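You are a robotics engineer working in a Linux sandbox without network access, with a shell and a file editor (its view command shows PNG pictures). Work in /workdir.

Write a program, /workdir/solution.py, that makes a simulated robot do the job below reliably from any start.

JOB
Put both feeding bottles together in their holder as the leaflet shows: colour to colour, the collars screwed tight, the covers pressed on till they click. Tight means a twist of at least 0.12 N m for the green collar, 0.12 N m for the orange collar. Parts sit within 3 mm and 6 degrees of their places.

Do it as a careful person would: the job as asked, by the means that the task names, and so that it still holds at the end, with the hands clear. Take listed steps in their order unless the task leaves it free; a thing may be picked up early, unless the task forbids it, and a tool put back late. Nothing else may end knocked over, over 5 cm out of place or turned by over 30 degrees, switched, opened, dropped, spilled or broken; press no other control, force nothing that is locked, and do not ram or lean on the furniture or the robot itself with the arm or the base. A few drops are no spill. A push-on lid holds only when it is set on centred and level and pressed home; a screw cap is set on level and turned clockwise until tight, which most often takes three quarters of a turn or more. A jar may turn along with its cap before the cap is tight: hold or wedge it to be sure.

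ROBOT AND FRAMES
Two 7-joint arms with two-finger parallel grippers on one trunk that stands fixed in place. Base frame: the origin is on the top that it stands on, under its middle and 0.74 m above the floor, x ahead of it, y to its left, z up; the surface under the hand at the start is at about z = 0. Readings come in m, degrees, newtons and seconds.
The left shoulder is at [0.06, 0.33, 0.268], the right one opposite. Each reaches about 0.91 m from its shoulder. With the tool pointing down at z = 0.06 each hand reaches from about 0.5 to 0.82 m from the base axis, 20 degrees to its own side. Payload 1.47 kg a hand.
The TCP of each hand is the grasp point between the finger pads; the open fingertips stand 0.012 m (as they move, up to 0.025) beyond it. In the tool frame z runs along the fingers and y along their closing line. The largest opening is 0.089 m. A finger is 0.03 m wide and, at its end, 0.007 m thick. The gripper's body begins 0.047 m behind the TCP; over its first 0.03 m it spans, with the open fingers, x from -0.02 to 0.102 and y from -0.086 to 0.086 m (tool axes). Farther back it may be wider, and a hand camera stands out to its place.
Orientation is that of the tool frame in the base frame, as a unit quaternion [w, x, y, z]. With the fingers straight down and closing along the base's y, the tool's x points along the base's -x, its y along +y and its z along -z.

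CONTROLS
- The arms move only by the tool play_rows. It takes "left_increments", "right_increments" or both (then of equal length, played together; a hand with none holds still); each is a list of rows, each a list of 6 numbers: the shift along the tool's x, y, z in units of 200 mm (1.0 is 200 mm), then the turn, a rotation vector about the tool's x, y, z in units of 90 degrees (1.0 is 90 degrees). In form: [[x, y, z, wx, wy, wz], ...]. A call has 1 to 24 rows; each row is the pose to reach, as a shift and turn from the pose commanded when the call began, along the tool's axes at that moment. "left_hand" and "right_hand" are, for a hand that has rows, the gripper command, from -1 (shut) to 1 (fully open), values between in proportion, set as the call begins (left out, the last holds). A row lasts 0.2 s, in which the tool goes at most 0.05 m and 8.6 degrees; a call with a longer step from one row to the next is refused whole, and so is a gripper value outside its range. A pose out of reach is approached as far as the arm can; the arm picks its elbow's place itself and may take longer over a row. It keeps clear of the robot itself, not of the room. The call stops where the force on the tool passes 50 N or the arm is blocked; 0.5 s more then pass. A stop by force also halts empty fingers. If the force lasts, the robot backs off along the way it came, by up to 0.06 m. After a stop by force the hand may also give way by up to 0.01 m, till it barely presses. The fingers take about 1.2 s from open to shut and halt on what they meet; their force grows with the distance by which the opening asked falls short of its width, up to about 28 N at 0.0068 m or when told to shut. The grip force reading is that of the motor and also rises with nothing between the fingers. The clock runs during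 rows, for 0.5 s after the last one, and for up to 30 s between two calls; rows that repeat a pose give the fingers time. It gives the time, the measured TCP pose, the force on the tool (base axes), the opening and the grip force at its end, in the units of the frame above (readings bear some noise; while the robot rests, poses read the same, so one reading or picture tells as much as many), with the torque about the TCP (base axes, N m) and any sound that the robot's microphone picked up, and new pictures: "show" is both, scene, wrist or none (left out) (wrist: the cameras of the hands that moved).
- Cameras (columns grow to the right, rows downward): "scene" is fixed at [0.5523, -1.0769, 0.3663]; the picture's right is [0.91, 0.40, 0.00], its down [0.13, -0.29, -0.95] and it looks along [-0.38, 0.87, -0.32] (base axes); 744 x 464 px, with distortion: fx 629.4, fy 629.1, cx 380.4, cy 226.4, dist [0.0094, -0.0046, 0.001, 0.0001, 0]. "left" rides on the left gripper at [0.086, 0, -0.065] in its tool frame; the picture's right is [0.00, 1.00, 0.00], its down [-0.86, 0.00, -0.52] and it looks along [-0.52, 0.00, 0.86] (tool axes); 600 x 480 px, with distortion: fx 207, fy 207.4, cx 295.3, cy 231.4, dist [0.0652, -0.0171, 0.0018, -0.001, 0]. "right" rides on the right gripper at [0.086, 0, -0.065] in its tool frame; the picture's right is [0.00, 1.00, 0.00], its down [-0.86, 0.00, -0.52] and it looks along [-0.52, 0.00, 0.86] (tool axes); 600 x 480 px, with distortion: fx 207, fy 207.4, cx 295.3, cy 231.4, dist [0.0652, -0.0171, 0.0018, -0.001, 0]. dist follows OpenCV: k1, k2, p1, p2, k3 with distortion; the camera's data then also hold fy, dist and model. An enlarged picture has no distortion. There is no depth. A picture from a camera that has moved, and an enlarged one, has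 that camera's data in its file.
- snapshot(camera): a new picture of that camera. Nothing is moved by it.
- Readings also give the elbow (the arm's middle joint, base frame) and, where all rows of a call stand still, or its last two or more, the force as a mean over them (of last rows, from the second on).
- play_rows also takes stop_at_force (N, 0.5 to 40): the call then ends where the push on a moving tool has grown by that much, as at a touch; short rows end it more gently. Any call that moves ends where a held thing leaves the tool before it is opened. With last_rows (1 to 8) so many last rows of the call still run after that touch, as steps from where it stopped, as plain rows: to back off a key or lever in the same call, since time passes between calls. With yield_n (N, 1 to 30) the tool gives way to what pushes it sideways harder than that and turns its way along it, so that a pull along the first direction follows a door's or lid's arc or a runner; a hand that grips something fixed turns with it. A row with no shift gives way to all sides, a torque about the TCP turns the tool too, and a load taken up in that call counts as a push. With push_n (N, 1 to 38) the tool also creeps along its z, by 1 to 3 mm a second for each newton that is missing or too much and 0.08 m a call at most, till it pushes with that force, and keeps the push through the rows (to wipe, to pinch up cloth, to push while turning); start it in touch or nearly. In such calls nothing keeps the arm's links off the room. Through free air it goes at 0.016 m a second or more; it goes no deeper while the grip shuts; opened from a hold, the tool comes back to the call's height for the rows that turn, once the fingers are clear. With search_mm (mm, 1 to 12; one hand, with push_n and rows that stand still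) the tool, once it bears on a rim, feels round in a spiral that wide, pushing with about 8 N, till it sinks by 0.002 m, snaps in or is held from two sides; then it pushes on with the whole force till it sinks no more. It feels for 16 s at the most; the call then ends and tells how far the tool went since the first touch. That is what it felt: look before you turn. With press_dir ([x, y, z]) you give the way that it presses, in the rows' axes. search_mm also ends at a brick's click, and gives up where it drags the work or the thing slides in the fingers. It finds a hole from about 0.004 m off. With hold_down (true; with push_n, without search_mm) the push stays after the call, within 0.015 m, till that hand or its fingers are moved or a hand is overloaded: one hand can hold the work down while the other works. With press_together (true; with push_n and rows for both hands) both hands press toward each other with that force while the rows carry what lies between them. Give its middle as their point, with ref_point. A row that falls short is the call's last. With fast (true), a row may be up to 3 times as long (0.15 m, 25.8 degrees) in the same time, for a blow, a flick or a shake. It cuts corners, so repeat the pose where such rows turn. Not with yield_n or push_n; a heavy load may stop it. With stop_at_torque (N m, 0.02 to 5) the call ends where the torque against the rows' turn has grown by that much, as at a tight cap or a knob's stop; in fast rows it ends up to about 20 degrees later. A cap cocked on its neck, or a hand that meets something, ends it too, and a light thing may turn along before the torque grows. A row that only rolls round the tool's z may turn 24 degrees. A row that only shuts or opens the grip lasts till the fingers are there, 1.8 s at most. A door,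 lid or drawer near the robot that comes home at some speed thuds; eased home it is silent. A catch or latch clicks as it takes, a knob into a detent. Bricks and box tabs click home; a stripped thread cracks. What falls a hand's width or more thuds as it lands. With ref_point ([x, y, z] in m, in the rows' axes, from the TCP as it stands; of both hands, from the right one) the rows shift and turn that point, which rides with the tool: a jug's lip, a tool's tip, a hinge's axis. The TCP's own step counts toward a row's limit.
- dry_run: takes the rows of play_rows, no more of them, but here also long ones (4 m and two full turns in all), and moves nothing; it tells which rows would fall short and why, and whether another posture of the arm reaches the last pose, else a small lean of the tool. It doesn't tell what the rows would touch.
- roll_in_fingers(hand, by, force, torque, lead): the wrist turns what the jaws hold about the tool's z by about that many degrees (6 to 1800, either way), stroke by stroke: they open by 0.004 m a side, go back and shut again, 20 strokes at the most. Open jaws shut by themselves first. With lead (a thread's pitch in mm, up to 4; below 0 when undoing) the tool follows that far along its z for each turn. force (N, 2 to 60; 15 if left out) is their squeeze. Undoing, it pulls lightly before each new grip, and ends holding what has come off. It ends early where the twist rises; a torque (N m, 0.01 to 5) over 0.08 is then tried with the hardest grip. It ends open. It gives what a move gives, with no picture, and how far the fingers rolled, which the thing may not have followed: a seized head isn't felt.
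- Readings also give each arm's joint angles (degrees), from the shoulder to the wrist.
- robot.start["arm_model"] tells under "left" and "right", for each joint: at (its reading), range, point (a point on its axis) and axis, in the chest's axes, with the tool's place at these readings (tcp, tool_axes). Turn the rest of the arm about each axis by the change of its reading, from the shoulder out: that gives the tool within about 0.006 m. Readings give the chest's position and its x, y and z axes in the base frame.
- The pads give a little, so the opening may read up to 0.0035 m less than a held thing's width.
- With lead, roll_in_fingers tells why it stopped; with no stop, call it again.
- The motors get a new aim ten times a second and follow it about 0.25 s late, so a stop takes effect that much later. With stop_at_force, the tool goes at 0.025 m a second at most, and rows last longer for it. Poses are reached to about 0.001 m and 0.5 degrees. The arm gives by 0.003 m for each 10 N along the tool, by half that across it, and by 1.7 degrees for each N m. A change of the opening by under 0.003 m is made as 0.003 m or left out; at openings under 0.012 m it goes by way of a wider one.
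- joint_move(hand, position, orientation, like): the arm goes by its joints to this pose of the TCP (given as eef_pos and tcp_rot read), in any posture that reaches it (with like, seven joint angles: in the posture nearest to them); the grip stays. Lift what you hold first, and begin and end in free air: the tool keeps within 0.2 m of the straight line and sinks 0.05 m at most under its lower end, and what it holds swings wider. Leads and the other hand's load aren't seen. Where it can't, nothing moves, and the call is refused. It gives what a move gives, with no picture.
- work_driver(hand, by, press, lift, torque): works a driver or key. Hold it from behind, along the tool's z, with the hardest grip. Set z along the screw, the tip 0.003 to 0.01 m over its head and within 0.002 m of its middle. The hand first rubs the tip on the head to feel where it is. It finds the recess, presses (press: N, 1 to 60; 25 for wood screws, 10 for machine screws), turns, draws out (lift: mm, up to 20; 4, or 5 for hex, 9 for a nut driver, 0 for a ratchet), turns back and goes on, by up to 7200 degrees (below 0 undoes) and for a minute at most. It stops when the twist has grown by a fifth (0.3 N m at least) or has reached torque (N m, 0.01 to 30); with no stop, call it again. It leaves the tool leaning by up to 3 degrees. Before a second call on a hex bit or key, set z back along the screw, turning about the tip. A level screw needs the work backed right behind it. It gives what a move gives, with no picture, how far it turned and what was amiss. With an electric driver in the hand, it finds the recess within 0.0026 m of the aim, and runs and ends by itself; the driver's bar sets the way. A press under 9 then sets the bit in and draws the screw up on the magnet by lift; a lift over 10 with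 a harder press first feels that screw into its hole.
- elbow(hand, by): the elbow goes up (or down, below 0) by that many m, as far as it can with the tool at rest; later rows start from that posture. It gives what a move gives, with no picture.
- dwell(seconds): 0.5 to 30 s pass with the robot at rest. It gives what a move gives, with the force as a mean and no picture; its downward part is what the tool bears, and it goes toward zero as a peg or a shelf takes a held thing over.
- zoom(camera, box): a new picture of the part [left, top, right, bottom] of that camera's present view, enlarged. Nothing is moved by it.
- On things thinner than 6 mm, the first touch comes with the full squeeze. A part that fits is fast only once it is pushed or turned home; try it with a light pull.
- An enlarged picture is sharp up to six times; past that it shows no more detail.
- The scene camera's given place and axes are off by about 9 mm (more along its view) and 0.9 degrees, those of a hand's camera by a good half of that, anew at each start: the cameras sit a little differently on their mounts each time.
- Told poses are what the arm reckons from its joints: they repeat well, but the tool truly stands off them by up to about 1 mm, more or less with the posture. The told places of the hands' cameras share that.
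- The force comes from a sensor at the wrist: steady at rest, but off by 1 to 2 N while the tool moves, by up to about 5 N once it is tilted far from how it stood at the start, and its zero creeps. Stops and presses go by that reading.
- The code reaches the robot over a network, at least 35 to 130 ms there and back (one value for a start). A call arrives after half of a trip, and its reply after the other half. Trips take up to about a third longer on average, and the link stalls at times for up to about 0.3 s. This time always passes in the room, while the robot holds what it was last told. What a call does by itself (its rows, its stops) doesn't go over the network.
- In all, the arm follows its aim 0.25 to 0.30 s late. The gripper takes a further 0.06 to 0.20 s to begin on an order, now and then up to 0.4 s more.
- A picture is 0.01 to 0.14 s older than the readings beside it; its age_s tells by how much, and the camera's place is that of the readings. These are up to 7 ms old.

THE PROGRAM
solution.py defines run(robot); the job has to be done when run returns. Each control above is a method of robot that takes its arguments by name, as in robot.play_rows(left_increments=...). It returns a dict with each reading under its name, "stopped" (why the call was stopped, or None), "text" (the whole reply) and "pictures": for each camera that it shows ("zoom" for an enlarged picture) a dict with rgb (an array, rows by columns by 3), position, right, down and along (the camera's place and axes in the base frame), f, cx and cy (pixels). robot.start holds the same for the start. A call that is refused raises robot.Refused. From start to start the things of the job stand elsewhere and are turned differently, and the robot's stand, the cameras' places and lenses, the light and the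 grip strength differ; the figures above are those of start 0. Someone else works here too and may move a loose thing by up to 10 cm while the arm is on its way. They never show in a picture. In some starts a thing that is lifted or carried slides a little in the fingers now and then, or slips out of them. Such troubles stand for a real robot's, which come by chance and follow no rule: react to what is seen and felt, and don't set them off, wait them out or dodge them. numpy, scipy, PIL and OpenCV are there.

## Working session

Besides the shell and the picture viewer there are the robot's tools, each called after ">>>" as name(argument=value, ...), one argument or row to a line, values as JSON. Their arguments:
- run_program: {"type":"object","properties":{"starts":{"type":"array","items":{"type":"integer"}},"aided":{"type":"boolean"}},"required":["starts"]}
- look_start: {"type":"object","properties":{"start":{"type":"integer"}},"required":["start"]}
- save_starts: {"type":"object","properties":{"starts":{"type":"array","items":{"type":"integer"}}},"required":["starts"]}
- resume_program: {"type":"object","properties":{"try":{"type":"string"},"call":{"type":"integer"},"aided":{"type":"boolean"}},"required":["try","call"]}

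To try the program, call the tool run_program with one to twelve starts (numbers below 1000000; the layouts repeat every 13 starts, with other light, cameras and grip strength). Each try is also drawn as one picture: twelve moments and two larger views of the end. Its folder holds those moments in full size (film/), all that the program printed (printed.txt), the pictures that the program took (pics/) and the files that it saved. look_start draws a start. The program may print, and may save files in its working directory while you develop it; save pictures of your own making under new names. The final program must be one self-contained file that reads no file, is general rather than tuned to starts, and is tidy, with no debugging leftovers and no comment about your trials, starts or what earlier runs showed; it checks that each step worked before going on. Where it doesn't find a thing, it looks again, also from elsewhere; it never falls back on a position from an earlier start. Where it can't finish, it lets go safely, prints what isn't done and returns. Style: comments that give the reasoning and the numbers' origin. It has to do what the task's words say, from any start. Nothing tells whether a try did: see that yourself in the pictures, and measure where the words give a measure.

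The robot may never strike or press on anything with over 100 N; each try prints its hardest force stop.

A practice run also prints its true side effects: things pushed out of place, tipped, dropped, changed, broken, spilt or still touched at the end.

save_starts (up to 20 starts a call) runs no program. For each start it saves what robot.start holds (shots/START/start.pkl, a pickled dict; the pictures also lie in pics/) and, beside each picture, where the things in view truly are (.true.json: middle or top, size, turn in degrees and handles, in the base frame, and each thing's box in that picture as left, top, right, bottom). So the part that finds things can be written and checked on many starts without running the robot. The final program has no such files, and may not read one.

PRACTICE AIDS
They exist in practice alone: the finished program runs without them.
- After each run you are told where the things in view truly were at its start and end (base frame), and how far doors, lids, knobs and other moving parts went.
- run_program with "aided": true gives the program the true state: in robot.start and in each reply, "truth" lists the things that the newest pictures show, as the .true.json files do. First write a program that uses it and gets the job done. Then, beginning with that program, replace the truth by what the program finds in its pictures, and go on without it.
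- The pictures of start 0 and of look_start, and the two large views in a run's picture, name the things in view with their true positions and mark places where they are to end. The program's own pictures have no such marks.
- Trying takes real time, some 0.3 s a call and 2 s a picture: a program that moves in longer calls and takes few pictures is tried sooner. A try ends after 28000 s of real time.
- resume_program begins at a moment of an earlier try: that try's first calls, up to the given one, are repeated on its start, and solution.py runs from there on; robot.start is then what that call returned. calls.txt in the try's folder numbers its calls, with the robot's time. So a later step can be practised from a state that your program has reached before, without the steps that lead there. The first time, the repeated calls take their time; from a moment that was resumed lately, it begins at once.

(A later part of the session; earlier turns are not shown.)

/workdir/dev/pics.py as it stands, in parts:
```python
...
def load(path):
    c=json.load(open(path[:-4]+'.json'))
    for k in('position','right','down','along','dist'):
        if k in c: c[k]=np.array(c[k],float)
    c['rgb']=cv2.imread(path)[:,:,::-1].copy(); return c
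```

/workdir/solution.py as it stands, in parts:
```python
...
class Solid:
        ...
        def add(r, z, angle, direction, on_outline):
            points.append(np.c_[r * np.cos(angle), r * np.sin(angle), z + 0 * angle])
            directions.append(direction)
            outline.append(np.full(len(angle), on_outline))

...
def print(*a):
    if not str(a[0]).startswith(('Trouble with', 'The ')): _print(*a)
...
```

>>> run_program(
  starts=[114,101,106,109,111,116,117,108],
  aided=true,
)

```text
start 114: the program ran to its end; ended at 422 s after 302 calls; force stops 3, the hardest at 66 N; side effects: wj teat green on the floor; picture: runs/052_start114/film.png
truly, at the start (base frame, m): bottle holder middle [0.249, -0.301, 0.017], turned -52.0 degrees; green feeding bottle middle [0.181, -0.104, 0.056], turned -45.0 degrees; vent tube middle [0.338, -0.211, 0.059], turned -28.0 degrees; teat middle [0.083, -0.21, 0.021], turned -39.0 degrees; orange feeding bottle middle [0.488, -0.379, 0.056], turned -25.0 degrees; vent tube middle [0.4, -0.244, 0.059], turned -28.0 degrees; teat middle [0.345, -0.409, 0.021], turned -55.0 degrees; green collar middle [0.006, -0.175, 0.011], turned 30.0 degrees; green teat cover middle [0.176, 0.0, 0.023], turned 49.0 degrees; orange collar middle [0.331, -0.594, 0.011], turned 56.0 degrees; orange teat cover middle [0.38, -0.481, 0.023], turned 35.0 degrees; feeding bottle leaflet middle [0.481, -0.085, 0.133], turned -48.0 degrees; drying stand middle [0.369, -0.228, 0.022], turned -28.0 degrees
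truly, at the end (base frame, m): bottle holder middle [0.287, -0.198, 0.061], turned -2.0 degrees; green feeding bottle middle [0.244, -0.147, 0.032], turned -12.0 degrees; vent tube middle [0.506, -0.453, 0.011], turned -10.0 degrees; orange feeding bottle middle [0.488, -0.379, 0.056], turned -25.0 degrees; vent tube middle [0.411, -0.247, 0.059], turned -26.0 degrees; teat middle [0.345, -0.409, 0.021], turned -55.0 degrees; green collar middle [0.006, -0.175, 0.011], turned 30.0 degrees; green teat cover middle [0.176, 0.0, 0.023], turned 49.0 degrees; orange collar middle [0.331, -0.594, 0.011], turned 56.0 degrees; orange teat cover middle [0.38, -0.481, 0.023], turned 35.0 degrees; drying stand middle [0.378, -0.23, 0.022], turned -28.0 degrees; feeding bottle leaflet middle [0.481, -0.085, 0.133], turned -48.0 degrees; tea set leaflet middle [0.257, 0.54, 0.133], turned 135.0 degrees
EXC Stop('troubles')
calls 302 pics 85 cpu 77s 429MB twists [] troubles: ['arm did not arrive (stopped in row 22 (right hand)', 'arm did not arrive (stopped in row 4 (right hand):', 'arm did not arrive (stopped in row 3 (right hand):', 'arm did not arrive (out reach)', 'arm did not arrive (out reach)', 'arm did not arrive (out reach)', 'part slipped out fingers', 'teat green bottle is nowhere to be seen']

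start 101: the program ran to its end; ended at 278 s after 222 calls; force stops 1, the hardest at 54 N; side effects: wj teat green is still touched; picture: runs/052_start101/film.png
truly, at the start (base frame, m): bottle holder middle [0.249, -0.301, 0.017], turned -52.0 degrees; green feeding bottle middle [0.181, -0.104, 0.056], turned -45.0 degrees; vent tube middle [0.338, -0.211, 0.059], turned -28.0 degrees; teat middle [0.083, -0.21, 0.021], turned -39.0 degrees; orange feeding bottle middle [0.488, -0.379, 0.056], turned -25.0 degrees; vent tube middle [0.4, -0.244, 0.059], turned -28.0 degrees; teat middle [0.345, -0.409, 0.021], turned -55.0 degrees; green collar middle [0.006, -0.175, 0.011], turned 30.0 degrees; green teat cover middle [0.176, 0.0, 0.023], turned 49.0 degrees; orange collar middle [0.331, -0.594, 0.011], turned 56.0 degrees; orange teat cover middle [0.38, -0.481, 0.023], turned 35.0 degrees; feeding bottle leaflet middle [0.481, -0.085, 0.133], turned -48.0 degrees; drying stand middle [0.369, -0.228, 0.022], turned -28.0 degrees
truly, at the end (base frame, m): bottle holder middle [0.209, -0.342, 0.04], turned -84.0 degrees; green feeding bottle middle [0.253, -0.282, 0.03], turned -89.0 degrees; vent tube middle [0.291, -0.281, 0.015], turned 95.0 degrees; teat middle [0.214, -0.257, 0.328], turned -49.0 degrees; orange feeding bottle middle [0.488, -0.379, 0.056], turned -25.0 degrees; vent tube middle [0.4, -0.244, 0.059], turned -28.0 degrees; teat middle [0.345, -0.409, 0.021], turned -55.0 degrees; green collar middle [0.006, -0.175, 0.011], turned 30.0 degrees; green teat cover middle [0.176, 0.0, 0.023], turned 49.0 degrees; orange collar middle [0.331, -0.594, 0.011], turned 56.0 degrees; orange teat cover middle [0.38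, -0.481, 0.023], turned 35.0 degrees; drying stand middle [0.369, -0.228, 0.022], turned -28.0 degrees; feeding bottle leaflet middle [0.481, -0.085, 0.133], turned -48.0 degrees; tea set leaflet middle [0.257, 0.54, 0.133], turned 135.0 degrees
EXC Stop('troubles')
calls 222 pics 47 cpu 47s 367MB twists [] troubles: ['arm did not arrive (stopped in row 9 (right hand):', 'teat green bottle is not where it was let go', 'vent tube green bottle is not where it was', 'joint_move was refused: it found no way there; not', 'joint_move was refused: it found no way there; not', 'joint_move was refused: it found no way there; not', 'joint_move was refused: it found no way there; not', 'joint_move was refused: it found no way there; not']

start 106: the program ran to its end; ended at 626 s after 451 calls; force stops 3, the hardest at 56 N; side effects: wj bottle green is still touched; wj vent green is still touched; picture: runs/052_start106/film.png
truly, at the start (base frame, m): bottle holder middle [0.258, -0.348, 0.017], turned -66.0 degrees; green feeding bottle middle [0.164, -0.096, 0.056], turned -63.0 degrees; vent tube middle [0.35, -0.165, 0.059], turned -71.0 degrees; teat middle [0.058, -0.212, 0.021], turned -17.0 degrees; orange feeding bottle middle [0.451, -0.284, 0.056], turned -60.0 degrees; vent tube middle [0.372, -0.231, 0.059], turned -71.0 degrees; teat middle [0.388, -0.451, 0.021], turned -78.0 degrees; green collar middle [-0.048, -0.206, 0.011], turned 54.0 degrees; green teat cover middle [0.209, 0.01, 0.023], turned 16.0 degrees; orange collar middle [0.4, -0.542, 0.011], turned 17.0 degrees; orange teat cover middle [0.522, -0.476, 0.023], turned 74.0 degrees; feeding bottle leaflet middle [0.461, -0.027, 0.133], turned -46.0 degrees; drying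 stand middle [0.361, -0.198, 0.022], turned -71.0 degrees
truly, at the end (base frame, m): bottle holder middle [0.23, -0.211, 0.017], turned -98.0 degrees; green feeding bottle middle [0.249, -0.173, 0.182], turned -66.0 degrees; vent tube middle [0.25, -0.173, 0.2], turned -25.0 degrees; teat middle [0.315, -0.383, 0.021], turned 123.0 degrees; orange feeding bottle middle [0.451, -0.284, 0.056], turned -60.0 degrees; vent tube middle [0.372, -0.231, 0.059], turned -71.0 degrees; teat middle [0.388, -0.451, 0.021], turned -78.0 degrees; green collar middle [-0.048, -0.206, 0.011], turned 54.0 degrees; green teat cover middle [0.209, 0.01, 0.023], turned 16.0 degrees; orange teat cover middle [0.522, -0.476, 0.023], turned 74.0 degrees; drying stand middle [0.361, -0.198, 0.022], turned -71.0 degrees; feeding bottle leaflet middle [0.461, -0.027, 0.133], turned -46.0 degrees
EXC Stop('troubles')
calls 451 pics 120 cpu 95s 366MB twists [] troubles: ['arm did not arrive (stopped in row 10 (right hand)', 'arm did not arrive (stopped in row 5 (right hand):', 'arm did not arrive (stopped in row 6 (right hand):', 'part slipped out fingers', 'vent tube green bottle is not where it was', 'vent tube green bottle is not where it was', 'vent tube green bottle is not where it was', 'vent tube green bottle is not where it was']

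start 109: the program ran to its end; ended at 599 s after 451 calls; force stops 4, the hardest at 57 N; side effects: wj teat green is still touched; picture: runs/052_start109/film.png
truly, at the start (base frame, m): bottle holder middle [0.248, -0.306, 0.017], turned -65.0 degrees; green feeding bottle middle [0.251, -0.084, 0.056], turned -33.0 degrees; vent tube middle [0.33, -0.141, 0.059], turned -50.0 degrees; teat middle [0.083, -0.212, 0.021], turned -45.0 degrees; orange feeding bottle middle [0.447, -0.278, 0.056], turned -53.0 degrees; vent tube middle [0.375, -0.195, 0.059], turned -50.0 degrees; teat middle [0.34, -0.504, 0.021], turned -45.0 degrees; green teat cover middle [0.141, -0.051, 0.023], turned 18.0 degrees; orange collar middle [0.447, -0.424, 0.011], turned 44.0 degrees; orange teat cover middle [0.519, -0.502, 0.023], turned 57.0 degrees; feeding bottle leaflet middle [0.429, -0.022, 0.133], turned -45.0 degrees; drying stand middle [0.353, -0.168, 0.022], turned -50.0 degrees
truly, at the end (base frame, m): bottle holder middle [0.198, -0.231, 0.017], turned -94.0 degrees; green feeding bottle middle [0.208, -0.17, 0.068], turned -64.0 degrees; vent tube middle [0.211, -0.166, 0.086], turned 54.0 degrees; teat middle [0.225, -0.254, 0.199], turned -7.0 degrees; orange feeding bottle middle [0.447, -0.278, 0.056], turned -53.0 degrees; vent tube middle [0.375, -0.195, 0.059], turned -51.0 degrees; teat middle [0.34, -0.504, 0.021], turned -45.0 degrees; green collar middle [-0.036, -0.234, 0.011], turned 7.0 degrees; green teat cover middle [0.141, -0.051, 0.023], turned 18.0 degrees; orange collar middle [0.447, -0.424, 0.011], turned 44.0 degrees; orange teat cover middle [0.519, -0.502, 0.023], turned 57.0 degrees; drying stand middle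 [0.353, -0.168, 0.022], turned -51.0 degrees; feeding bottle leaflet middle [0.429, -0.022, 0.133], turned -45.0 degrees; tea set leaflet middle [0.257, 0.54, 0.133], turned 135.0 degrees
EXC Stop('troubles')
calls 451 pics 128 cpu 83s 367MB twists [] troubles: ['arm did not arrive (stopped in row 8 (right hand):', 'arm did not arrive (stopped in row 6 (right hand):', 'arm did not arrive (stopped in row 10 (right hand)', 'arm did not arrive (stopped in row 9 (right hand):', 'vent tube green bottle is not where it was', 'vent tube green bottle is not where it was', 'vent tube green bottle is not where it was', 'vent tube green bottle is not where it was']

start 111: the program ran to its end; ended at 702 s after 504 calls; force stops 0; side effects: wj teat green is still touched; picture: runs/052_start111/film.png
truly, at the start (base frame, m): bottle holder middle [0.217, -0.294, 0.017], turned -34.0 degrees; green feeding bottle middle [0.19, -0.08, 0.056], turned -60.0 degrees; vent tube middle [0.324, -0.225, 0.059], turned -32.0 degrees; teat middle [0.11, -0.152, 0.021], turned -20.0 degrees; orange feeding bottle middle [0.399, -0.371, 0.056], turned -65.0 degrees; vent tube middle [0.384, -0.262, 0.059], turned -32.0 degrees; teat middle [0.37, -0.442, 0.021], turned -56.0 degrees; green collar middle [0.034, -0.118, 0.011], turned 45.0 degrees; green teat cover middle [0.127, -0.009, 0.023], turned 21.0 degrees; orange collar middle [0.337, -0.563, 0.011], turned 63.0 degrees; orange teat cover middle [0.489, -0.555, 0.023], turned 18.0 degrees; feeding bottle leaflet middle [0.537, -0.149, 0.133], turned -56.0 degrees; drying stand middle [0.354, -0.244, 0.022], turned -32.0 degrees
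truly, at the end (base frame, m): bottle holder middle [0.234, -0.24, 0.041], turned -13.0 degrees; green feeding bottle middle [0.188, -0.181, 0.03], turned -5.0 degrees; vent tube middle [0.193, -0.152, 0.016], turned -8.0 degrees; teat middle [0.174, -0.264, 0.2], turned -165.0 degrees; orange feeding bottle middle [0.399, -0.371, 0.056], turned -65.0 degrees; vent tube middle [0.384, -0.261, 0.059], turned -33.0 degrees; teat middle [0.37, -0.442, 0.021], turned -56.0 degrees; green collar middle [0.034, -0.118, 0.011], turned 45.0 degrees; green teat cover middle [0.127, -0.009, 0.023], turned 21.0 degrees; orange collar middle [0.337, -0.563, 0.011], turned 63.0 degrees; orange teat cover middle [0.489, -0.555, 0.023], turned 18.0 degrees; drying stand middle [0.354, -0.242, 0.022], turned -33.0 degrees; feeding bottle leaflet middle [0.537, -0.149, 0.133], turned -56.0 degrees; tea set leaflet middle [0.257, 0.54, 0.133], turned 135.0 degrees
EXC Stop('troubles')
calls 504 pics 141 cpu 106s 367MB twists [] troubles: ['fingers met something at fallen teat green bottle', 'fingers met something at fallen teat green bottle', 'vent tube green bottle is not where it was', 'vent tube green bottle is not where it was', 'teat green bottle is not where it was', 'vent tube green bottle is not where it was', 'vent tube green bottle is not where it was', 'vent tube green bottle is not where it was']

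start 116: the program ran to its end; ended at 800 s after 555 calls; force stops 0; side effects: wj teat green is still touched; picture: runs/052_start116/film.png
truly, at the start (base frame, m): bottle holder middle [0.322, -0.421, 0.017], turned -74.0 degrees; green feeding bottle middle [0.336, -0.163, 0.056], turned -49.0 degrees; vent tube middle [0.463, -0.276, 0.059], turned -70.0 degrees; teat middle [0.359, -0.248, 0.021], turned -46.0 degrees; orange feeding bottle middle [0.506, -0.481, 0.056], turned -17.0 degrees; vent tube middle [0.487, -0.342, 0.059], turned -70.0 degrees; teat middle [0.427, -0.536, 0.021], turned -82.0 degrees; green teat cover middle [0.17, -0.254, 0.023], turned 16.0 degrees; orange collar middle [0.463, -0.623, 0.011], turned 53.0 degrees; orange teat cover middle [0.576, -0.548, 0.023], turned 60.0 degrees; feeding bottle leaflet middle [0.593, -0.161, 0.133], turned -39.0 degrees; drying stand middle [0.475, -0.309, 0.022], turned -70.0 degrees
truly, at the end (base frame, m): bottle holder middle [0.334, -0.482, 0.017], turned -71.0 degrees; green feeding bottle middle [0.317, -0.434, 0.066], turned -86.0 degrees; vent tube middle [0.27, -0.293, 0.011], turned 153.0 degrees; teat middle [0.304, -0.241, 0.021], turned 5.0 degrees; orange feeding bottle middle [0.506, -0.481, 0.056], turned -17.0 degrees; vent tube middle [0.487, -0.342, 0.059], turned -70.0 degrees; teat middle [0.427, -0.536, 0.021], turned -82.0 degrees; green collar middle [0.041, -0.22, 0.011], turned 41.0 degrees; green teat cover middle [0.17, -0.254, 0.023], turned 16.0 degrees; orange collar middle [0.463, -0.623, 0.011], turned 53.0 degrees; orange teat cover middle [0.576, -0.548, 0.023], turned 60.0 degrees; drying stand middle [0.475, -0.309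, 0.022], turned -70.0 degrees; feeding bottle leaflet middle [0.593, -0.161, 0.133], turned -39.0 degrees; tea set leaflet middle [0.328, 0.469, 0.133], turned 135.0 degrees
EXC Stop('clock')
calls 555 pics 165 cpu 107s 368MB twists [] troubles: ['vent tube green bottle is not where it was', 'vent tube green bottle is not where it was', 'vent tube green bottle is not where it was', 'vent tube green bottle is not where it was', 'vent tube green bottle is not where it was', 'vent tube green bottle is not where it was', 'vent tube green bottle is not where it was']

start 117: the program ran to its end; ended at 755 s after 546 calls; force stops 0; side effects: wj teat green is still touched; picture: runs/052_start117/film.png
truly, at the start (base frame, m): bottle holder middle [0.266, -0.317, 0.017], turned -27.0 degrees; green feeding bottle middle [0.233, -0.082, 0.056], turned -72.0 degrees; vent tube middle [0.302, -0.166, 0.059], turned -39.0 degrees; teat middle [0.156, -0.161, 0.021], turned -49.0 degrees; orange feeding bottle middle [0.495, -0.337, 0.056], turned -49.0 degrees; vent tube middle [0.356, -0.21, 0.059], turned -39.0 degrees; teat middle [0.44, -0.376, 0.021], turned -68.0 degrees; green teat cover middle [0.087, -0.198, 0.023], turned 70.0 degrees; orange collar middle [0.32, -0.584, 0.011], turned 56.0 degrees; orange teat cover middle [0.473, -0.543, 0.023], turned 48.0 degrees; feeding bottle leaflet middle [0.416, -0.012, 0.133], turned -38.0 degrees; drying stand middle [0.329, -0.188, 0.022], turned -39.0 degrees
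truly, at the end (base frame, m): bottle holder middle [0.283, -0.334, 0.017], turned -24.0 degrees; green feeding bottle middle [0.239, -0.316, 0.067], turned -84.0 degrees; vent tube middle [0.242, -0.318, 0.085], turned -45.0 degrees; teat middle [0.218, -0.294, 0.199], turned -153.0 degrees; orange feeding bottle middle [0.495, -0.337, 0.056], turned -49.0 degrees; vent tube middle [0.356, -0.21, 0.059], turned -39.0 degrees; teat middle [0.44, -0.376, 0.021], turned -68.0 degrees; green collar middle [-0.019, -0.229, 0.011], turned 32.0 degrees; green teat cover middle [0.087, -0.198, 0.023], turned 70.0 degrees; orange collar middle [0.32, -0.584, 0.011], turned 56.0 degrees; orange teat cover middle [0.473, -0.543, 0.023], turned 48.0 degrees; drying stand middle [0.329, -0.188, 0.022], turned -39.0 degrees; feeding bottle leaflet middle [0.416, -0.012, 0.133], turned -38.0 degrees; tea set leaflet middle [0.257, 0.54, 0.133], turned 135.0 degrees
EXC Stop('troubles')
calls 546 pics 164 cpu 103s 367MB twists [] troubles: ['vent tube green bottle is not where it was', 'vent tube green bottle is not where it was', 'vent tube green bottle is not where it was', 'vent tube green bottle is not where it was', 'vent tube green bottle is not where it was', 'vent tube green bottle is not where it was', 'vent tube green bottle is not where it was', 'vent tube green bottle is not where it was']

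start 108: the program ran to its end; ended at 784 s after 539 calls; force stops 0; side effects: wj teat green is still touched; picture: runs/052_start108/film.png
truly, at the start (base frame, m): bottle holder middle [0.251, -0.285, 0.017], turned -53.0 degrees; green feeding bottle middle [0.192, -0.081, 0.056], turned -45.0 degrees; vent tube middle [0.322, -0.195, 0.059], turned -45.0 degrees; teat middle [0.159, -0.15, 0.021], turned -18.0 degrees; orange feeding bottle middle [0.404, -0.364, 0.056], turned -47.0 degrees; vent tube middle [0.371, -0.244, 0.059], turned -45.0 degrees; teat middle [0.26, -0.461, 0.021], turned -79.0 degrees; green collar middle [0.012, -0.091, 0.011], turned 44.0 degrees; green teat cover middle [0.113, -0.015, 0.023], turned 34.0 degrees; orange collar middle [0.4, -0.517, 0.011], turned 15.0 degrees; orange teat cover middle [0.445, -0.428, 0.023], turned 61.0 degrees; feeding bottle leaflet middle [0.444, -0.08, 0.133], turned -50.0 degrees; drying stand middle [0.346, -0.219, 0.022], turned -45.0 degrees
truly, at the end (base frame, m): bottle holder middle [0.307, -0.262, 0.043], turned -8.0 degrees; green feeding bottle middle [0.258, -0.204, 0.031], turned -8.0 degrees; vent tube middle [0.258, -0.167, 0.016], turned 7.0 degrees; teat middle [0.217, -0.241, 0.198], turned -15.0 degrees; orange feeding bottle middle [0.404, -0.364, 0.056], turned -47.0 degrees; vent tube middle [0.374, -0.241, 0.059], turned -43.0 degrees; teat middle [0.26, -0.461, 0.021], turned -79.0 degrees; green collar middle [0.012, -0.091, 0.011], turned 44.0 degrees; green teat cover middle [0.113, -0.015, 0.023], turned 34.0 degrees; orange collar middle [0.4, -0.517, 0.011], turned 15.0 degrees; orange teat cover middle [0.445, -0.428, 0.023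], turned 61.0 degrees; drying stand middle [0.348, -0.218, 0.022], turned -43.0 degrees; feeding bottle leaflet middle [0.444, -0.08, 0.133], turned -50.0 degrees; tea set leaflet middle [0.257, 0.54, 0.133], turned 135.0 degrees
EXC Stop('troubles')
calls 539 pics 159 cpu 110s 367MB twists [] troubles: ['vent tube green bottle is not where it was', 'vent tube green bottle is not where it was', 'vent tube green bottle is not where it was', 'vent tube green bottle is not where it was', 'teat green bottle is not where it was', 'vent tube green bottle is not where it was', 'vent tube green bottle is not where it was', 'vent tube green bottle is not where it was']
```

```bash
cd /workdir; for s in 114 101 106 109 111 116 117 108; do echo == $s; grep -E "^AB|TROUBLE" runs/052_start$s/log.txt | cut -c1-150 | head -6; done; grep -n -A22 "^AB" runs/052_start117/log.txt | cut -c1-190 | head -44
```

```text
== 114
AB h=8.0 lean=26 stop=True short=1.2 F=1.0 [-0.2 -0.7 -0.7] tilt 1 -> [ 0.3 -0.1 -1.6] tilt 1
  TROUBLE the arm did not arrive (stopped in row 22 (right hand): the force on the tool passed its limit at 50 N (the readings are from after the stop
  TROUBLE the arm did not arrive (stopped in row 4 (right hand): the force on the tool passed its limit at 56 N (the readings are from after the stop)
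  TROUBLE the arm did not arrive (stopped in row 3 (right hand): the force on the tool passed its limit at 66 N (the readings are from after the stop)
  TROUBLE the arm did not arrive (out of reach)
  TROUBLE the arm did not arrive (out of reach)
== 101
AB h=8.0 lean=26 stop=True short=2.1 F=0.9 [ 1.   0.  -0.4] tilt 0 -> [ 0.5 -0.3 -0.6] tilt 0
  TROUBLE the arm did not arrive (stopped in row 9 (right hand): the force on the tool passed its limit at 54 N (the readings are from after the stop)
  TROUBLE the teat of the green bottle is not where it was let go
  TROUBLE the vent tube of the green bottle is not where it was
  TROUBLE joint_move was refused: it found no way there; nothing moved
  TROUBLE joint_move was refused: it found no way there; nothing moved
== 106
AB h=8.0 lean=26 stop=False short=1.3 F=3.8 [-0.1  0.2 -0.9] tilt 1 -> [ 0.2 -0.1 -1.4] tilt 1
AB h=10.5 lean=26 stop=False short=-0.1 F=0.5 [ 0.6 -0.1 -0.6] tilt 0 -> [-0.4  0.2 -1. ] tilt 0
AB h=8.0 lean=32 stop=True short=2.3 F=1.4 [-0.3 -0.   0.5] tilt 0 -> [-0.6 -0.2  0.2] tilt 0
  TROUBLE the arm did not arrive (stopped in row 10 (right hand): the force on the tool passed its limit at 56 N (the readings are from after the stop
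  TROUBLE the arm did not arrive (stopped in row 5 (right hand): the force on the tool passed its limit at 50 N (the readings are from after the stop)
  TROUBLE the arm did not arrive (stopped in row 6 (right hand): the force on the tool passed its limit at 50 N (the readings are from after the stop)
== 109
AB h=8.0 lean=26 stop=True short=1.6 F=0.9 [-0.3 -0.5 -0.3] tilt 1 -> [-0.1  0.5 -0.9] tilt 1
AB h=10.5 lean=26 stop=True short=-0.2 F=1.4 [-0.   0.5 -0.5] tilt 1 -> [-0.   0.3 -0.2] tilt 1
AB h=8.0 lean=32 stop=True short=2.4 F=0.5 [ 0.4 -0.1 -0. ] tilt 0 -> [ 0.4  0.5 -0.2] tilt 0
  TROUBLE the arm did not arrive (stopped in row 8 (right hand): the force on the tool passed its limit at 50 N (the readings are from after the stop)
  TROUBLE the arm did not arrive (stopped in row 6 (right hand): the force on the tool passed its limit at 52 N (the readings are from after the stop)
  TROUBLE the arm did not arrive (stopped in row 10 (right hand): the force on the tool passed its limit at 54 N (the readings are from after the stop
== 111
AB h=8.0 lean=26 stop=False short=1.0 F=2.8 [ 0.9 -0.2 -2. ] tilt 1 -> [ 0.4  0.7 -1.8] tilt 1
  TROUBLE the fingers met something at the fallen teat of the green bottle
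  TROUBLE the fingers met something at the fallen teat of the green bottle
  TROUBLE the vent tube of the green bottle is not where it was
  TROUBLE the vent tube of the green bottle is not where it was
  TROUBLE the teat of the green bottle is not where it was
== 116
AB h=8.0 lean=26 stop=True short=1.7 F=0.6 [ 0.3 -0.6 -0.3] tilt 1 -> [ 0.3 -0.6 -1. ] tilt 1
AB h=10.5 lean=26 stop=False short=-0.8 F=-0.3 [-0.2 -1.  -0.9] tilt 0 -> [-0.4  0.3 -0.7] tilt 1
AB h=8.0 lean=32 stop=True short=1.4 F=1.0 [ 0.2 -0.3 -0.7] tilt 1 -> [-0.  -0.  -1.2] tilt 1
  TROUBLE the vent tube of the green bottle is not where it was
  TROUBLE the vent tube of the green bottle is not where it was
  TROUBLE the vent tube of the green bottle is not where it was
== 117
AB h=8.0 lean=26 stop=True short=2.0 F=0.6 [ 0.   0.1 -0.4] tilt 1 -> [ 0.7  0.  -0.9] tilt 1
  TROUBLE the vent tube of the green bottle is not where it was
  TROUBLE the vent tube of the green bottle is not where it was
  TROUBLE the vent tube of the green bottle is not where it was
  TROUBLE the vent tube of the green bottle is not where it was
  TROUBLE the vent tube of the green bottle is not where it was
== 108
AB h=8.0 lean=26 stop=True short=2.0 F=1.0 [ 0.7 -0.8 -0.6] tilt 1 -> [ 0.2  0.4 -0.6] tilt 1
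  TROUBLE the vent tube of the green bottle is not where it was
  TROUBLE the vent tube of the green bottle is not where it was
  TROUBLE the vent tube of the green bottle is not where it was
  TROUBLE the vent tube of the green bottle is not where it was
  TROUBLE the teat of the green bottle is not where it was
81:AB h=8.0 lean=26 stop=True short=2.0 F=0.6 [ 0.   0.1 -0.4] tilt 1 -> [ 0.7  0.  -0.9] tilt 1
82-    #103 t=109.8 [1, -0.37] p=[ 221.7 -291.3  165.9] tw=-0 ln=26.0 F=[-1.6, 0.1, -0.1] T=0.02 w=27.2 g=0.1 e=538  
83-    #104 t=111.9 [] p=[ 221.7 -291.3  166. ] tw=-0 ln=26.0 F=[-1.5, 0.1, 0.0] T=0.02 w=27.2 g=0.1 e=538  
84-    #105 t=113.2 [1, -0.06] p=[ 221.9 -291.2  165.9] tw=-0 ln=26.4 F=[-1.3, 0.2, 0.0] T=0.03 w=41.2 g=0.1 e=539  
85-    #106 t=114.5 [3] p=[ 221.6 -291.2  223.2] tw=-0 ln=26.2 F=[-1.3, -0.2, -0.4] T=0.01 w=41.2 g=0.0 e=530  
86-  stack teat of the green bottle pic30 moved=[-0.6 -0.5] scores=[0.66, 0.7] top=[-0.  0.] err=[ 0.4 -0.2  0. ] tilt=0
87-    #109 t=116.1 [3, -0.33] p=[ 217.7 -293.3  216. ] tw=0 ln=0.2 F=[-0.2, -0.4, 0.1] T=-0.01 w=30.4 g=0.1 e=410  
88-    #110 t=117.1 [2] p=[ 216.8 -293.6  181.8] tw=0 ln=0.4 F=[-0.4, -0.1, 0.1] T=-0.02 w=30.4 g=0.1 e=404  
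89-    #111 t=118.0 [1, 6] p=[ 217.9 -293.2  177.6] tw=0 ln=0.3 F=[-0.4, 0.0, 0.3] T=-0.01 w=30.4 g=0.1 e=405  
90-    #112 t=119.4 [1, -1.0] p=[ 217.9 -293.3  177.7] tw=-0 ln=0.3 F=[-0.2, -0.3, 0.6] T=-0.01 w=10.8 g=27.7 e=405  
91-    #113 t=120.5 [2] p=[ 217.5 -293.4  207.5] tw=-0 ln=0.3 F=[-0.3, 0.1, -0.1] T=-0.02 w=10.8 g=28.4 e=409  
92-set_down teat of the green bottle #113
93-    #115 t=123.8 [10] p=[ 326.1 -470.3  113.5] tw=0 ln=0.6 F=[0.0, 0.1, 0.3] T=0.0 w=11.6 g=27.6 e=554  
94-    #116 t=127.3 [13, 4] p=[ 324.7 -470.7   56.8] tw=-0 ln=0.4 F=[-0.5, -0.3, 1.1] T=0.0 w=11.6 g=28.3 e=564 ['stopped in row 13 (right hand): the force on the tool changed by as much as 
95-    #117 t=128.3 [1, -0.61] p=[ 324.7 -470.7   56.7] tw=-0 ln=0.4 F=[-0.3, -0.5, 0.1] T=-0.01 w=17.2 g=0.2 e=564  
96-    #118 t=130.4 [] p=[ 324.7 -470.7   56.7] tw=-0 ln=0.4 F=[-0.4, -0.6, 0.1] T=0.0 w=17.2 g=0.1 e=564  
97-    #119 t=131.7 [1, -0.11] p=[ 324.7 -470.7   56.7] tw=-0 ln=0.4 F=[-0.2, -0.6, 0.1] T=0.0 w=39.2 g=0.0 e=564  
98-    #120 t=133.3 [5] p=[ 324.3 -470.   156.8] tw=-0 ln=0.3 F=[-0.1, -0.2, -0.1] T=-0.01 w=39.2 g=0.2 e=545  
99-    #122 t=135.3 [6, 1.0] p=[ 324.6 -470.5  200. ] tw=70 ln=0.1 F=[-0.3, 0.0, -0.2] T=-0.01 w=88.8 g=0.0 e=524  
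100-    #125 t=138.4 [11, 1.0] p=[ 325.  -470.6  199.8] tw=-70 ln=0.2 F=[-0.5, -0.1, 0.2] T=0.0 w=88.8 g=0.2 e=543  
101-  inspect teat of the green bottle pics[31, 32] at [ 324.5 -470.5   14.9] -> mid [ 321.2 -467.    21.4] tilt 0 to 30 s=0.76 4s true [ 321. -466.   21.] tilt 0
102-pick_standing teat of the green bottle #128
103-    #129 t=145.1 [6, 0.24] p=[ 323.9 -468.2  149.8] tw=0 ln=26.1 F=[-0.6, -0.7, 0.3] T=-0.06 w=54.7 g=0.0 e=564  
```

View /workdir/runs/052_start101/film.png

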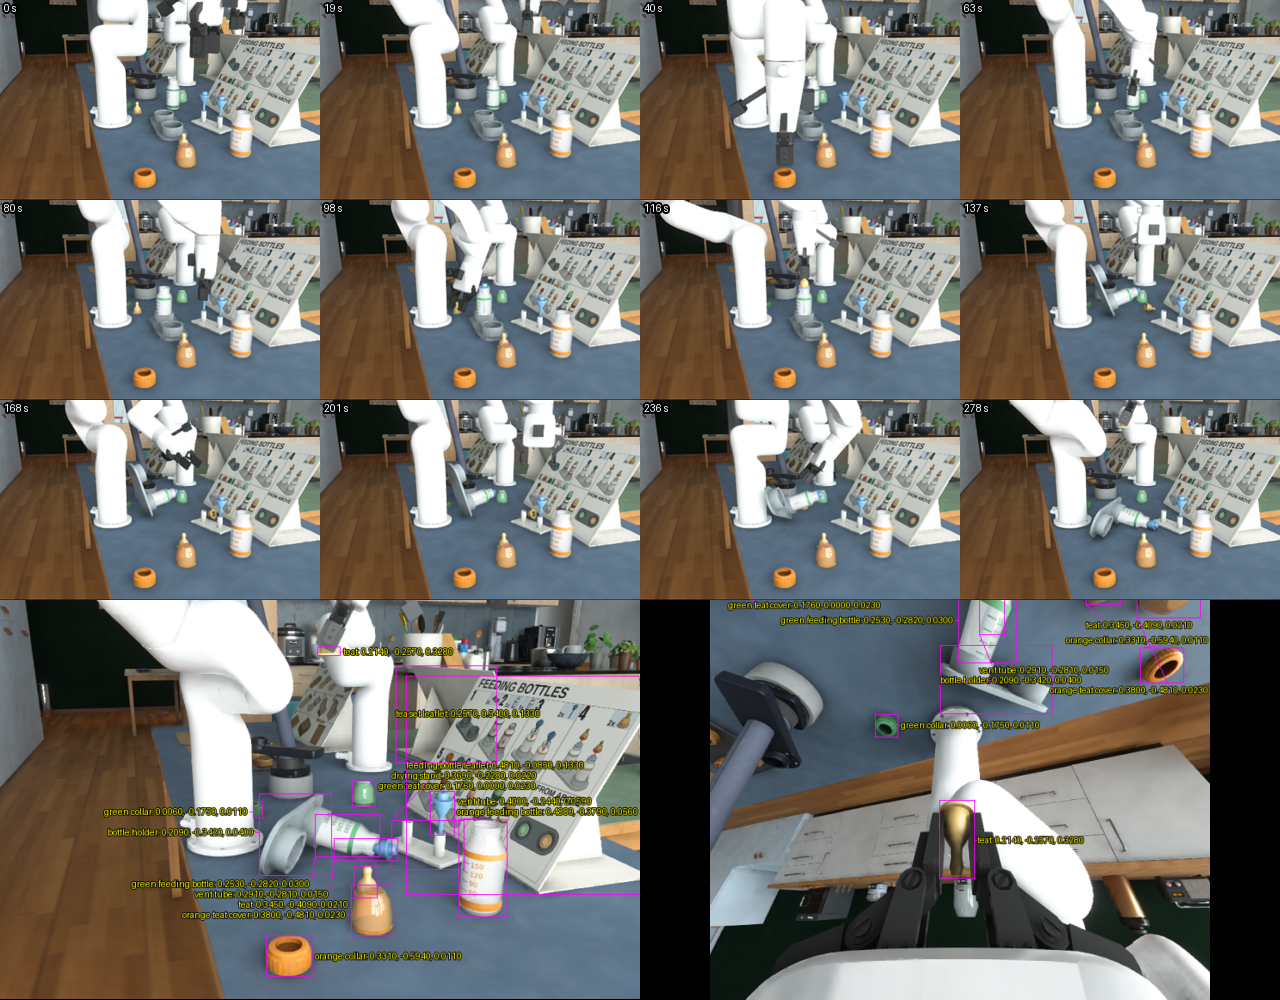

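```bash
cd /workdir && cp out/final_v2.py solution.py; for s in 101 117 108; do echo == $s; grep -n -A9 "^set_down" runs/052_start$s/log.txt | head -5 | cut -c1-200; done; python3 - <<'E'
import pickle
for s in (117,108,111):
    L=pickle.load(open(f'/workdir/runs/052_start{s}/log.pkl','rb'))
    seen=set()
    for r in L:
        if r.get('n') and 29<=r['n']<=33 and r['n'] not in seen:
            seen.add(r['n'])
            print(s,r['n'],r['what'],[(t['name'][:9],t['centre'],t['tilt']) for t in r['truth'] if t['name'].startswith(('vent','green feed','bottle h'))])
E
ls runs/052_start117/film runs/052_start108/film
```

```text
== 101
95:set_down teat of the green bottle #116
96-    #118 t=121.6 [9] p=[258.6 -69.8 150.2] tw=0 ln=2.9 F=[-0.3, -0.5, 0.4] T=0.0 w=11.5 g=28.3 e=556 ['stops so far: 1, the hardest at 54 N', 'stopped in row 9 (right hand): the force on the tool p
97-  TROUBLE the arm did not arrive (stopped in row 9 (right hand): the force on the tool passed its limit at 54 N (the readings are from after the stop); the commanded pose is now the measured one)
98-    #119 t=123.7 [] p=[259.4 -71.  151.2] tw=0 ln=3.0 F=[0.0, 0.3, 2.3] T=0.01 w=11.8 g=27.7 e=556 ['stops so far: 1, the hardest at 54 N'] 
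99:set_down teat of the green bottle #119
== 117
92:set_down teat of the green bottle #113
93-    #115 t=123.8 [10] p=[ 326.1 -470.3  113.5] tw=0 ln=0.6 F=[0.0, 0.1, 0.3] T=0.0 w=11.6 g=27.6 e=554  
94-    #116 t=127.3 [13, 4] p=[ 324.7 -470.7   56.8] tw=-0 ln=0.4 F=[-0.5, -0.3, 1.1] T=0.0 w=11.6 g=28.3 e=564 ['stopped in row 13 (right hand): the force on the tool changed by as much as was asked;
95-    #117 t=128.3 [1, -0.61] p=[ 324.7 -470.7   56.7] tw=-0 ln=0.4 F=[-0.3, -0.5, 0.1] T=-0.01 w=17.2 g=0.2 e=564  
96-    #118 t=130.4 [] p=[ 324.7 -470.7   56.7] tw=-0 ln=0.4 F=[-0.4, -0.6, 0.1] T=0.0 w=17.2 g=0.1 e=564  
== 108
85:set_down teat of the green bottle #105
86-    #107 t=120.4 [8] p=[244.5 -92.6 113.8] tw=-0 ln=0.1 F=[0.1, 1.8, 1.1] T=0.0 w=11.5 g=27.5 e=557  
87-    #108 t=123.2 [13, 4] p=[244.2 -94.7  69. ] tw=-0 ln=0.2 F=[-0.1, 0.1, -0.1] T=0.0 w=11.5 g=27.6 e=564 ['stopped in row 11 (right hand): the force on the tool changed by as much as was asked; th
88-    #109 t=124.9 [1, -0.62] p=[244.4 -94.6  69.3] tw=0 ln=0.3 F=[0.1, -0.2, 0.0] T=0.01 w=16.5 g=0.1 e=564  
89-    #110 t=127.0 [] p=[244.4 -94.6  69.3] tw=0 ln=0.3 F=[0.0, -0.2, -0.1] T=0.0 w=16.5 g=0.0 e=564  
117 30 measure [('bottle ho', [0.266, -0.317, 0.017], 0), ('green fee', [0.218, -0.292, 0.064], 0), ('vent tube', [0.218, -0.292, 0.083], 0), ('vent tube', [0.356, -0.21, 0.059], 0)]
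117 31 inspect [('bottle ho', [0.283, -0.334, 0.017], 0), ('green fee', [0.239, -0.316, 0.067], 10), ('vent tube', [0.242, -0.318, 0.085], 10), ('vent tube', [0.356, -0.21, 0.059], 0)]
117 32 inspect [('bottle ho', [0.283, -0.334, 0.017], 0), ('green fee', [0.239, -0.316, 0.067], 10), ('vent tube', [0.242, -0.318, 0.085], 10), ('vent tube', [0.356, -0.21, 0.059], 0)]
117 33 measure [('bottle ho', [0.283, -0.334, 0.017], 0), ('green fee', [0.239, -0.316, 0.067], 10), ('vent tube', [0.242, -0.318, 0.085], 10), ('vent tube', [0.356, -0.21, 0.059], 0)]
108 30 measure [('bottle ho', [0.251, -0.285, 0.017], 0), ('green fee', [0.217, -0.241, 0.064], 0), ('vent tube', [0.217, -0.24, 0.083], 0), ('vent tube', [0.371, -0.244, 0.059], 0)]
108 31 inspect [('bottle ho', [0.304, -0.261, 0.049], 93), ('green fee', [0.251, -0.208, 0.038], 100), ('vent tube', [0.256, -0.168, 0.021], 96), ('vent tube', [0.374, -0.24, 0.059], 3)]
108 32 inspect [('bottle ho', [0.304, -0.261, 0.049], 93), ('green fee', [0.251, -0.208, 0.038], 100), ('vent tube', [0.256, -0.168, 0.021], 96), ('vent tube', [0.374, -0.24, 0.059], 3)]
108 33 inspect [('bottle ho', [0.304, -0.261, 0.049], 93), ('green fee', [0.252, -0.208, 0.038], 100), ('vent tube', [0.256, -0.168, 0.021], 96), ('vent tube', [0.374, -0.24, 0.059], 3)]
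111 30 measure [('bottle ho', [0.217, -0.294, 0.017], 0), ('green fee', [0.172, -0.265, 0.064], 0), ('vent tube', [0.172, -0.264, 0.083], 0), ('vent tube', [0.383, -0.262, 0.059], 0)]
111 31 inspect [('bottle ho', [0.236, -0.243, 0.04], 107), ('green fee', [0.195, -0.182, 0.03], 102), ('vent tube', [0.202, -0.158, 0.017], 89), ('vent tube', [0.384, -0.261, 0.059], 0)]
111 32 inspect [('bottle ho', [0.236, -0.243, 0.04], 107), ('green fee', [0.195, -0.182, 0.03], 102), ('vent tube', [0.202, -0.158, 0.017], 89), ('vent tube', [0.384, -0.261, 0.059], 0)]
runs/052_start108/film:
00_0s.png
01_40s.png
02_67s.png
03_102s.png
04_130s.png
05_192s.png
06_243s.png
07_340s.png
08_427s.png
09_588s.png
10_690s.png
11_784s.png

runs/052_start117/film:
00_0s.png
01_42s.png
02_69s.png
03_105s.png
04_135s.png
05_191s.png
06_241s.png
07_335s.png
08_418s.png
09_576s.png
10_674s.png
11_755s.png
```

```bash
cd /workdir && grep -n -B8 -m1 "joint_move was refused" runs/052_start101/log.txt | cut -c1-210; cat > solution.py <<'E'
def run(robot):
    r = robot.zoom(camera='right', box=[180, 170, 420, 362])
    print([(t['name'], t['centre'], t['tilt']) for t in r['truth'] if t['name'].startswith(('vent', 'teat', 'green feed'))])
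E
```

```text
165-    #200 t=254.6 [1, -1.0] p=[ 151.3 -114.6   32.5] tw=-30 ln=26.1 F=[-0.2, 0.2, -0.1] T=0.02 w=18.1 g=28.5 e=546 ['hardest press of base, trunk or arm so far: 37 N', 'stops so far: 1, the hardest at 54 N']
166-put teat of the green bottle #201
167-    #203 t=257.9 [12] p=[ 219.1 -254.9  210.6] tw=-0 ln=26.1 F=[-0.3, 0.2, -0.2] T=0.01 w=18.1 g=27.6 e=446 ['hardest press of base, trunk or arm so far: 37 N', 'stops so far: 1, the hardest at 54 N'] 
168-  TROUBLE the vent tube of the green bottle is not where it was
169-  stack vent tube of the green bottle pic47 moved=[ 9.  -2.6] scores=[0.04, 0.0] top=[-18.5  -1.8] err=[-66.3  21.9  40. ] tilt=87
170-    #205 t=260.2 [] p=[ 219.1 -254.7  210.4] tw=-0 ln=26.1 F=[-0.1, 0.2, -0.3] T=0.01 w=18.1 g=27.9 e=447 ['hardest press of base, trunk or arm so far: 37 N', 'stops so far: 1, the hardest at 54 N'] 
171-look_round  #205
172-    #206 t=261.6 [4] p=[ 218.6 -254.7  340.2] tw=-0 ln=26.1 F=[-0.2, 0.2, -0.5] T=0.02 w=18.1 g=27.8 e=471 ['hardest press of base, trunk or arm so far: 37 N', 'stops so far: 1, the hardest at 54 N'] 
173:  TROUBLE joint_move was refused: it found no way there; nothing moved
```

>>> resume_program(
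  try="052_start117",
  call=113,
  aided=true,
)

```text
start 117: the program ran to its end; ended at 121 s after 1 calls; force stops 0; side effects: wj teat green is still touched; picture: runs/053_start117/film.png
truly, at the start (base frame, m): bottle holder middle [0.266, -0.317, 0.017], turned -27.0 degrees; green feeding bottle middle [0.233, -0.082, 0.056], turned -72.0 degrees; vent tube middle [0.302, -0.166, 0.059], turned -39.0 degrees; teat middle [0.156, -0.161, 0.021], turned -49.0 degrees; orange feeding bottle middle [0.495, -0.337, 0.056], turned -49.0 degrees; vent tube middle [0.356, -0.21, 0.059], turned -39.0 degrees; teat middle [0.44, -0.376, 0.021], turned -68.0 degrees; green teat cover middle [0.087, -0.198, 0.023], turned 70.0 degrees; orange collar middle [0.32, -0.584, 0.011], turned 56.0 degrees; orange teat cover middle [0.473, -0.543, 0.023], turned 48.0 degrees; feeding bottle leaflet middle [0.416, -0.012, 0.133], turned -38.0 degrees; drying stand middle [0.329, -0.188, 0.022], turned -39.0 degrees
truly, at the end (base frame, m): bottle holder middle [0.266, -0.317, 0.017], turned -27.0 degrees; green feeding bottle middle [0.218, -0.292, 0.064], turned -85.0 degrees; vent tube middle [0.217, -0.293, 0.112], turned -32.0 degrees; teat middle [0.217, -0.293, 0.174], turned -94.0 degrees; orange feeding bottle middle [0.495, -0.337, 0.056], turned -49.0 degrees; vent tube middle [0.356, -0.21, 0.059], turned -39.0 degrees; teat middle [0.44, -0.376, 0.021], turned -68.0 degrees; green collar middle [-0.019, -0.229, 0.011], turned 32.0 degrees; green teat cover middle [0.087, -0.198, 0.023], turned 70.0 degrees; orange collar middle [0.32, -0.584, 0.011], turned 56.0 degrees; orange teat cover middle [0.473, -0.543, 0.023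], turned 48.0 degrees; drying stand middle [0.329, -0.188, 0.022], turned -39.0 degrees; feeding bottle leaflet middle [0.416, -0.012, 0.133], turned -38.0 degrees; tea set leaflet middle [0.257, 0.54, 0.133], turned 135.0 degrees
[('green feeding bottle', [0.218, -0.292, 0.064], 0), ('vent tube', [0.217, -0.293, 0.112], 0), ('teat', [0.217, -0.293, 0.174], 1), ('vent tube', [0.356, -0.21, 0.059], 0), ('teat', [0.44, -0.376, 0.021], 0)]
```

```bash
cd /workdir && cp out/final_v2.py solution.py; ls runs | tail -2; ls src; grep -n "def pick_fallen\|def pick_standing\|def go_home\|def seat_hold" src/*.py; cat dev/ed.py
```

```text
052_start117
053_start117
a_geometry.py
b_vision.py
c_search.py
d_arm.py
e_room.py
f_look.py
g_handle.py
h_fasten.py
i_run.py
src/f_look.py:97:    def go_home(self):
src/g_handle.py:37:    def seat_hold(self, part, hold):
src/g_handle.py:91:    def pick_standing(self, part, plan):
src/g_handle.py:262:    def pick_fallen(self, part, grasp):
def sub(path, old, new):
    path = '/workdir/src/' + [f for f in __import__('os').listdir('/workdir/src') if f.startswith(path)][0] if len(path) == 1 else path
    s = open(path).read(); assert s.count(old) == 1, (path, old[:60], s.count(old)); open(path, 'w').write(s.replace(old, new))
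def between(path, start, end, new):
    path = '/workdir/src/' + [f for f in __import__('os').listdir('/workdir/src') if f.startswith(path)][0] if len(path) == 1 else path
    s = open(path).read(); a = s.index(start); b = s.index(end, a) if end else len(s); open(path, 'w').write(s[:a] + new + s[b:])
```

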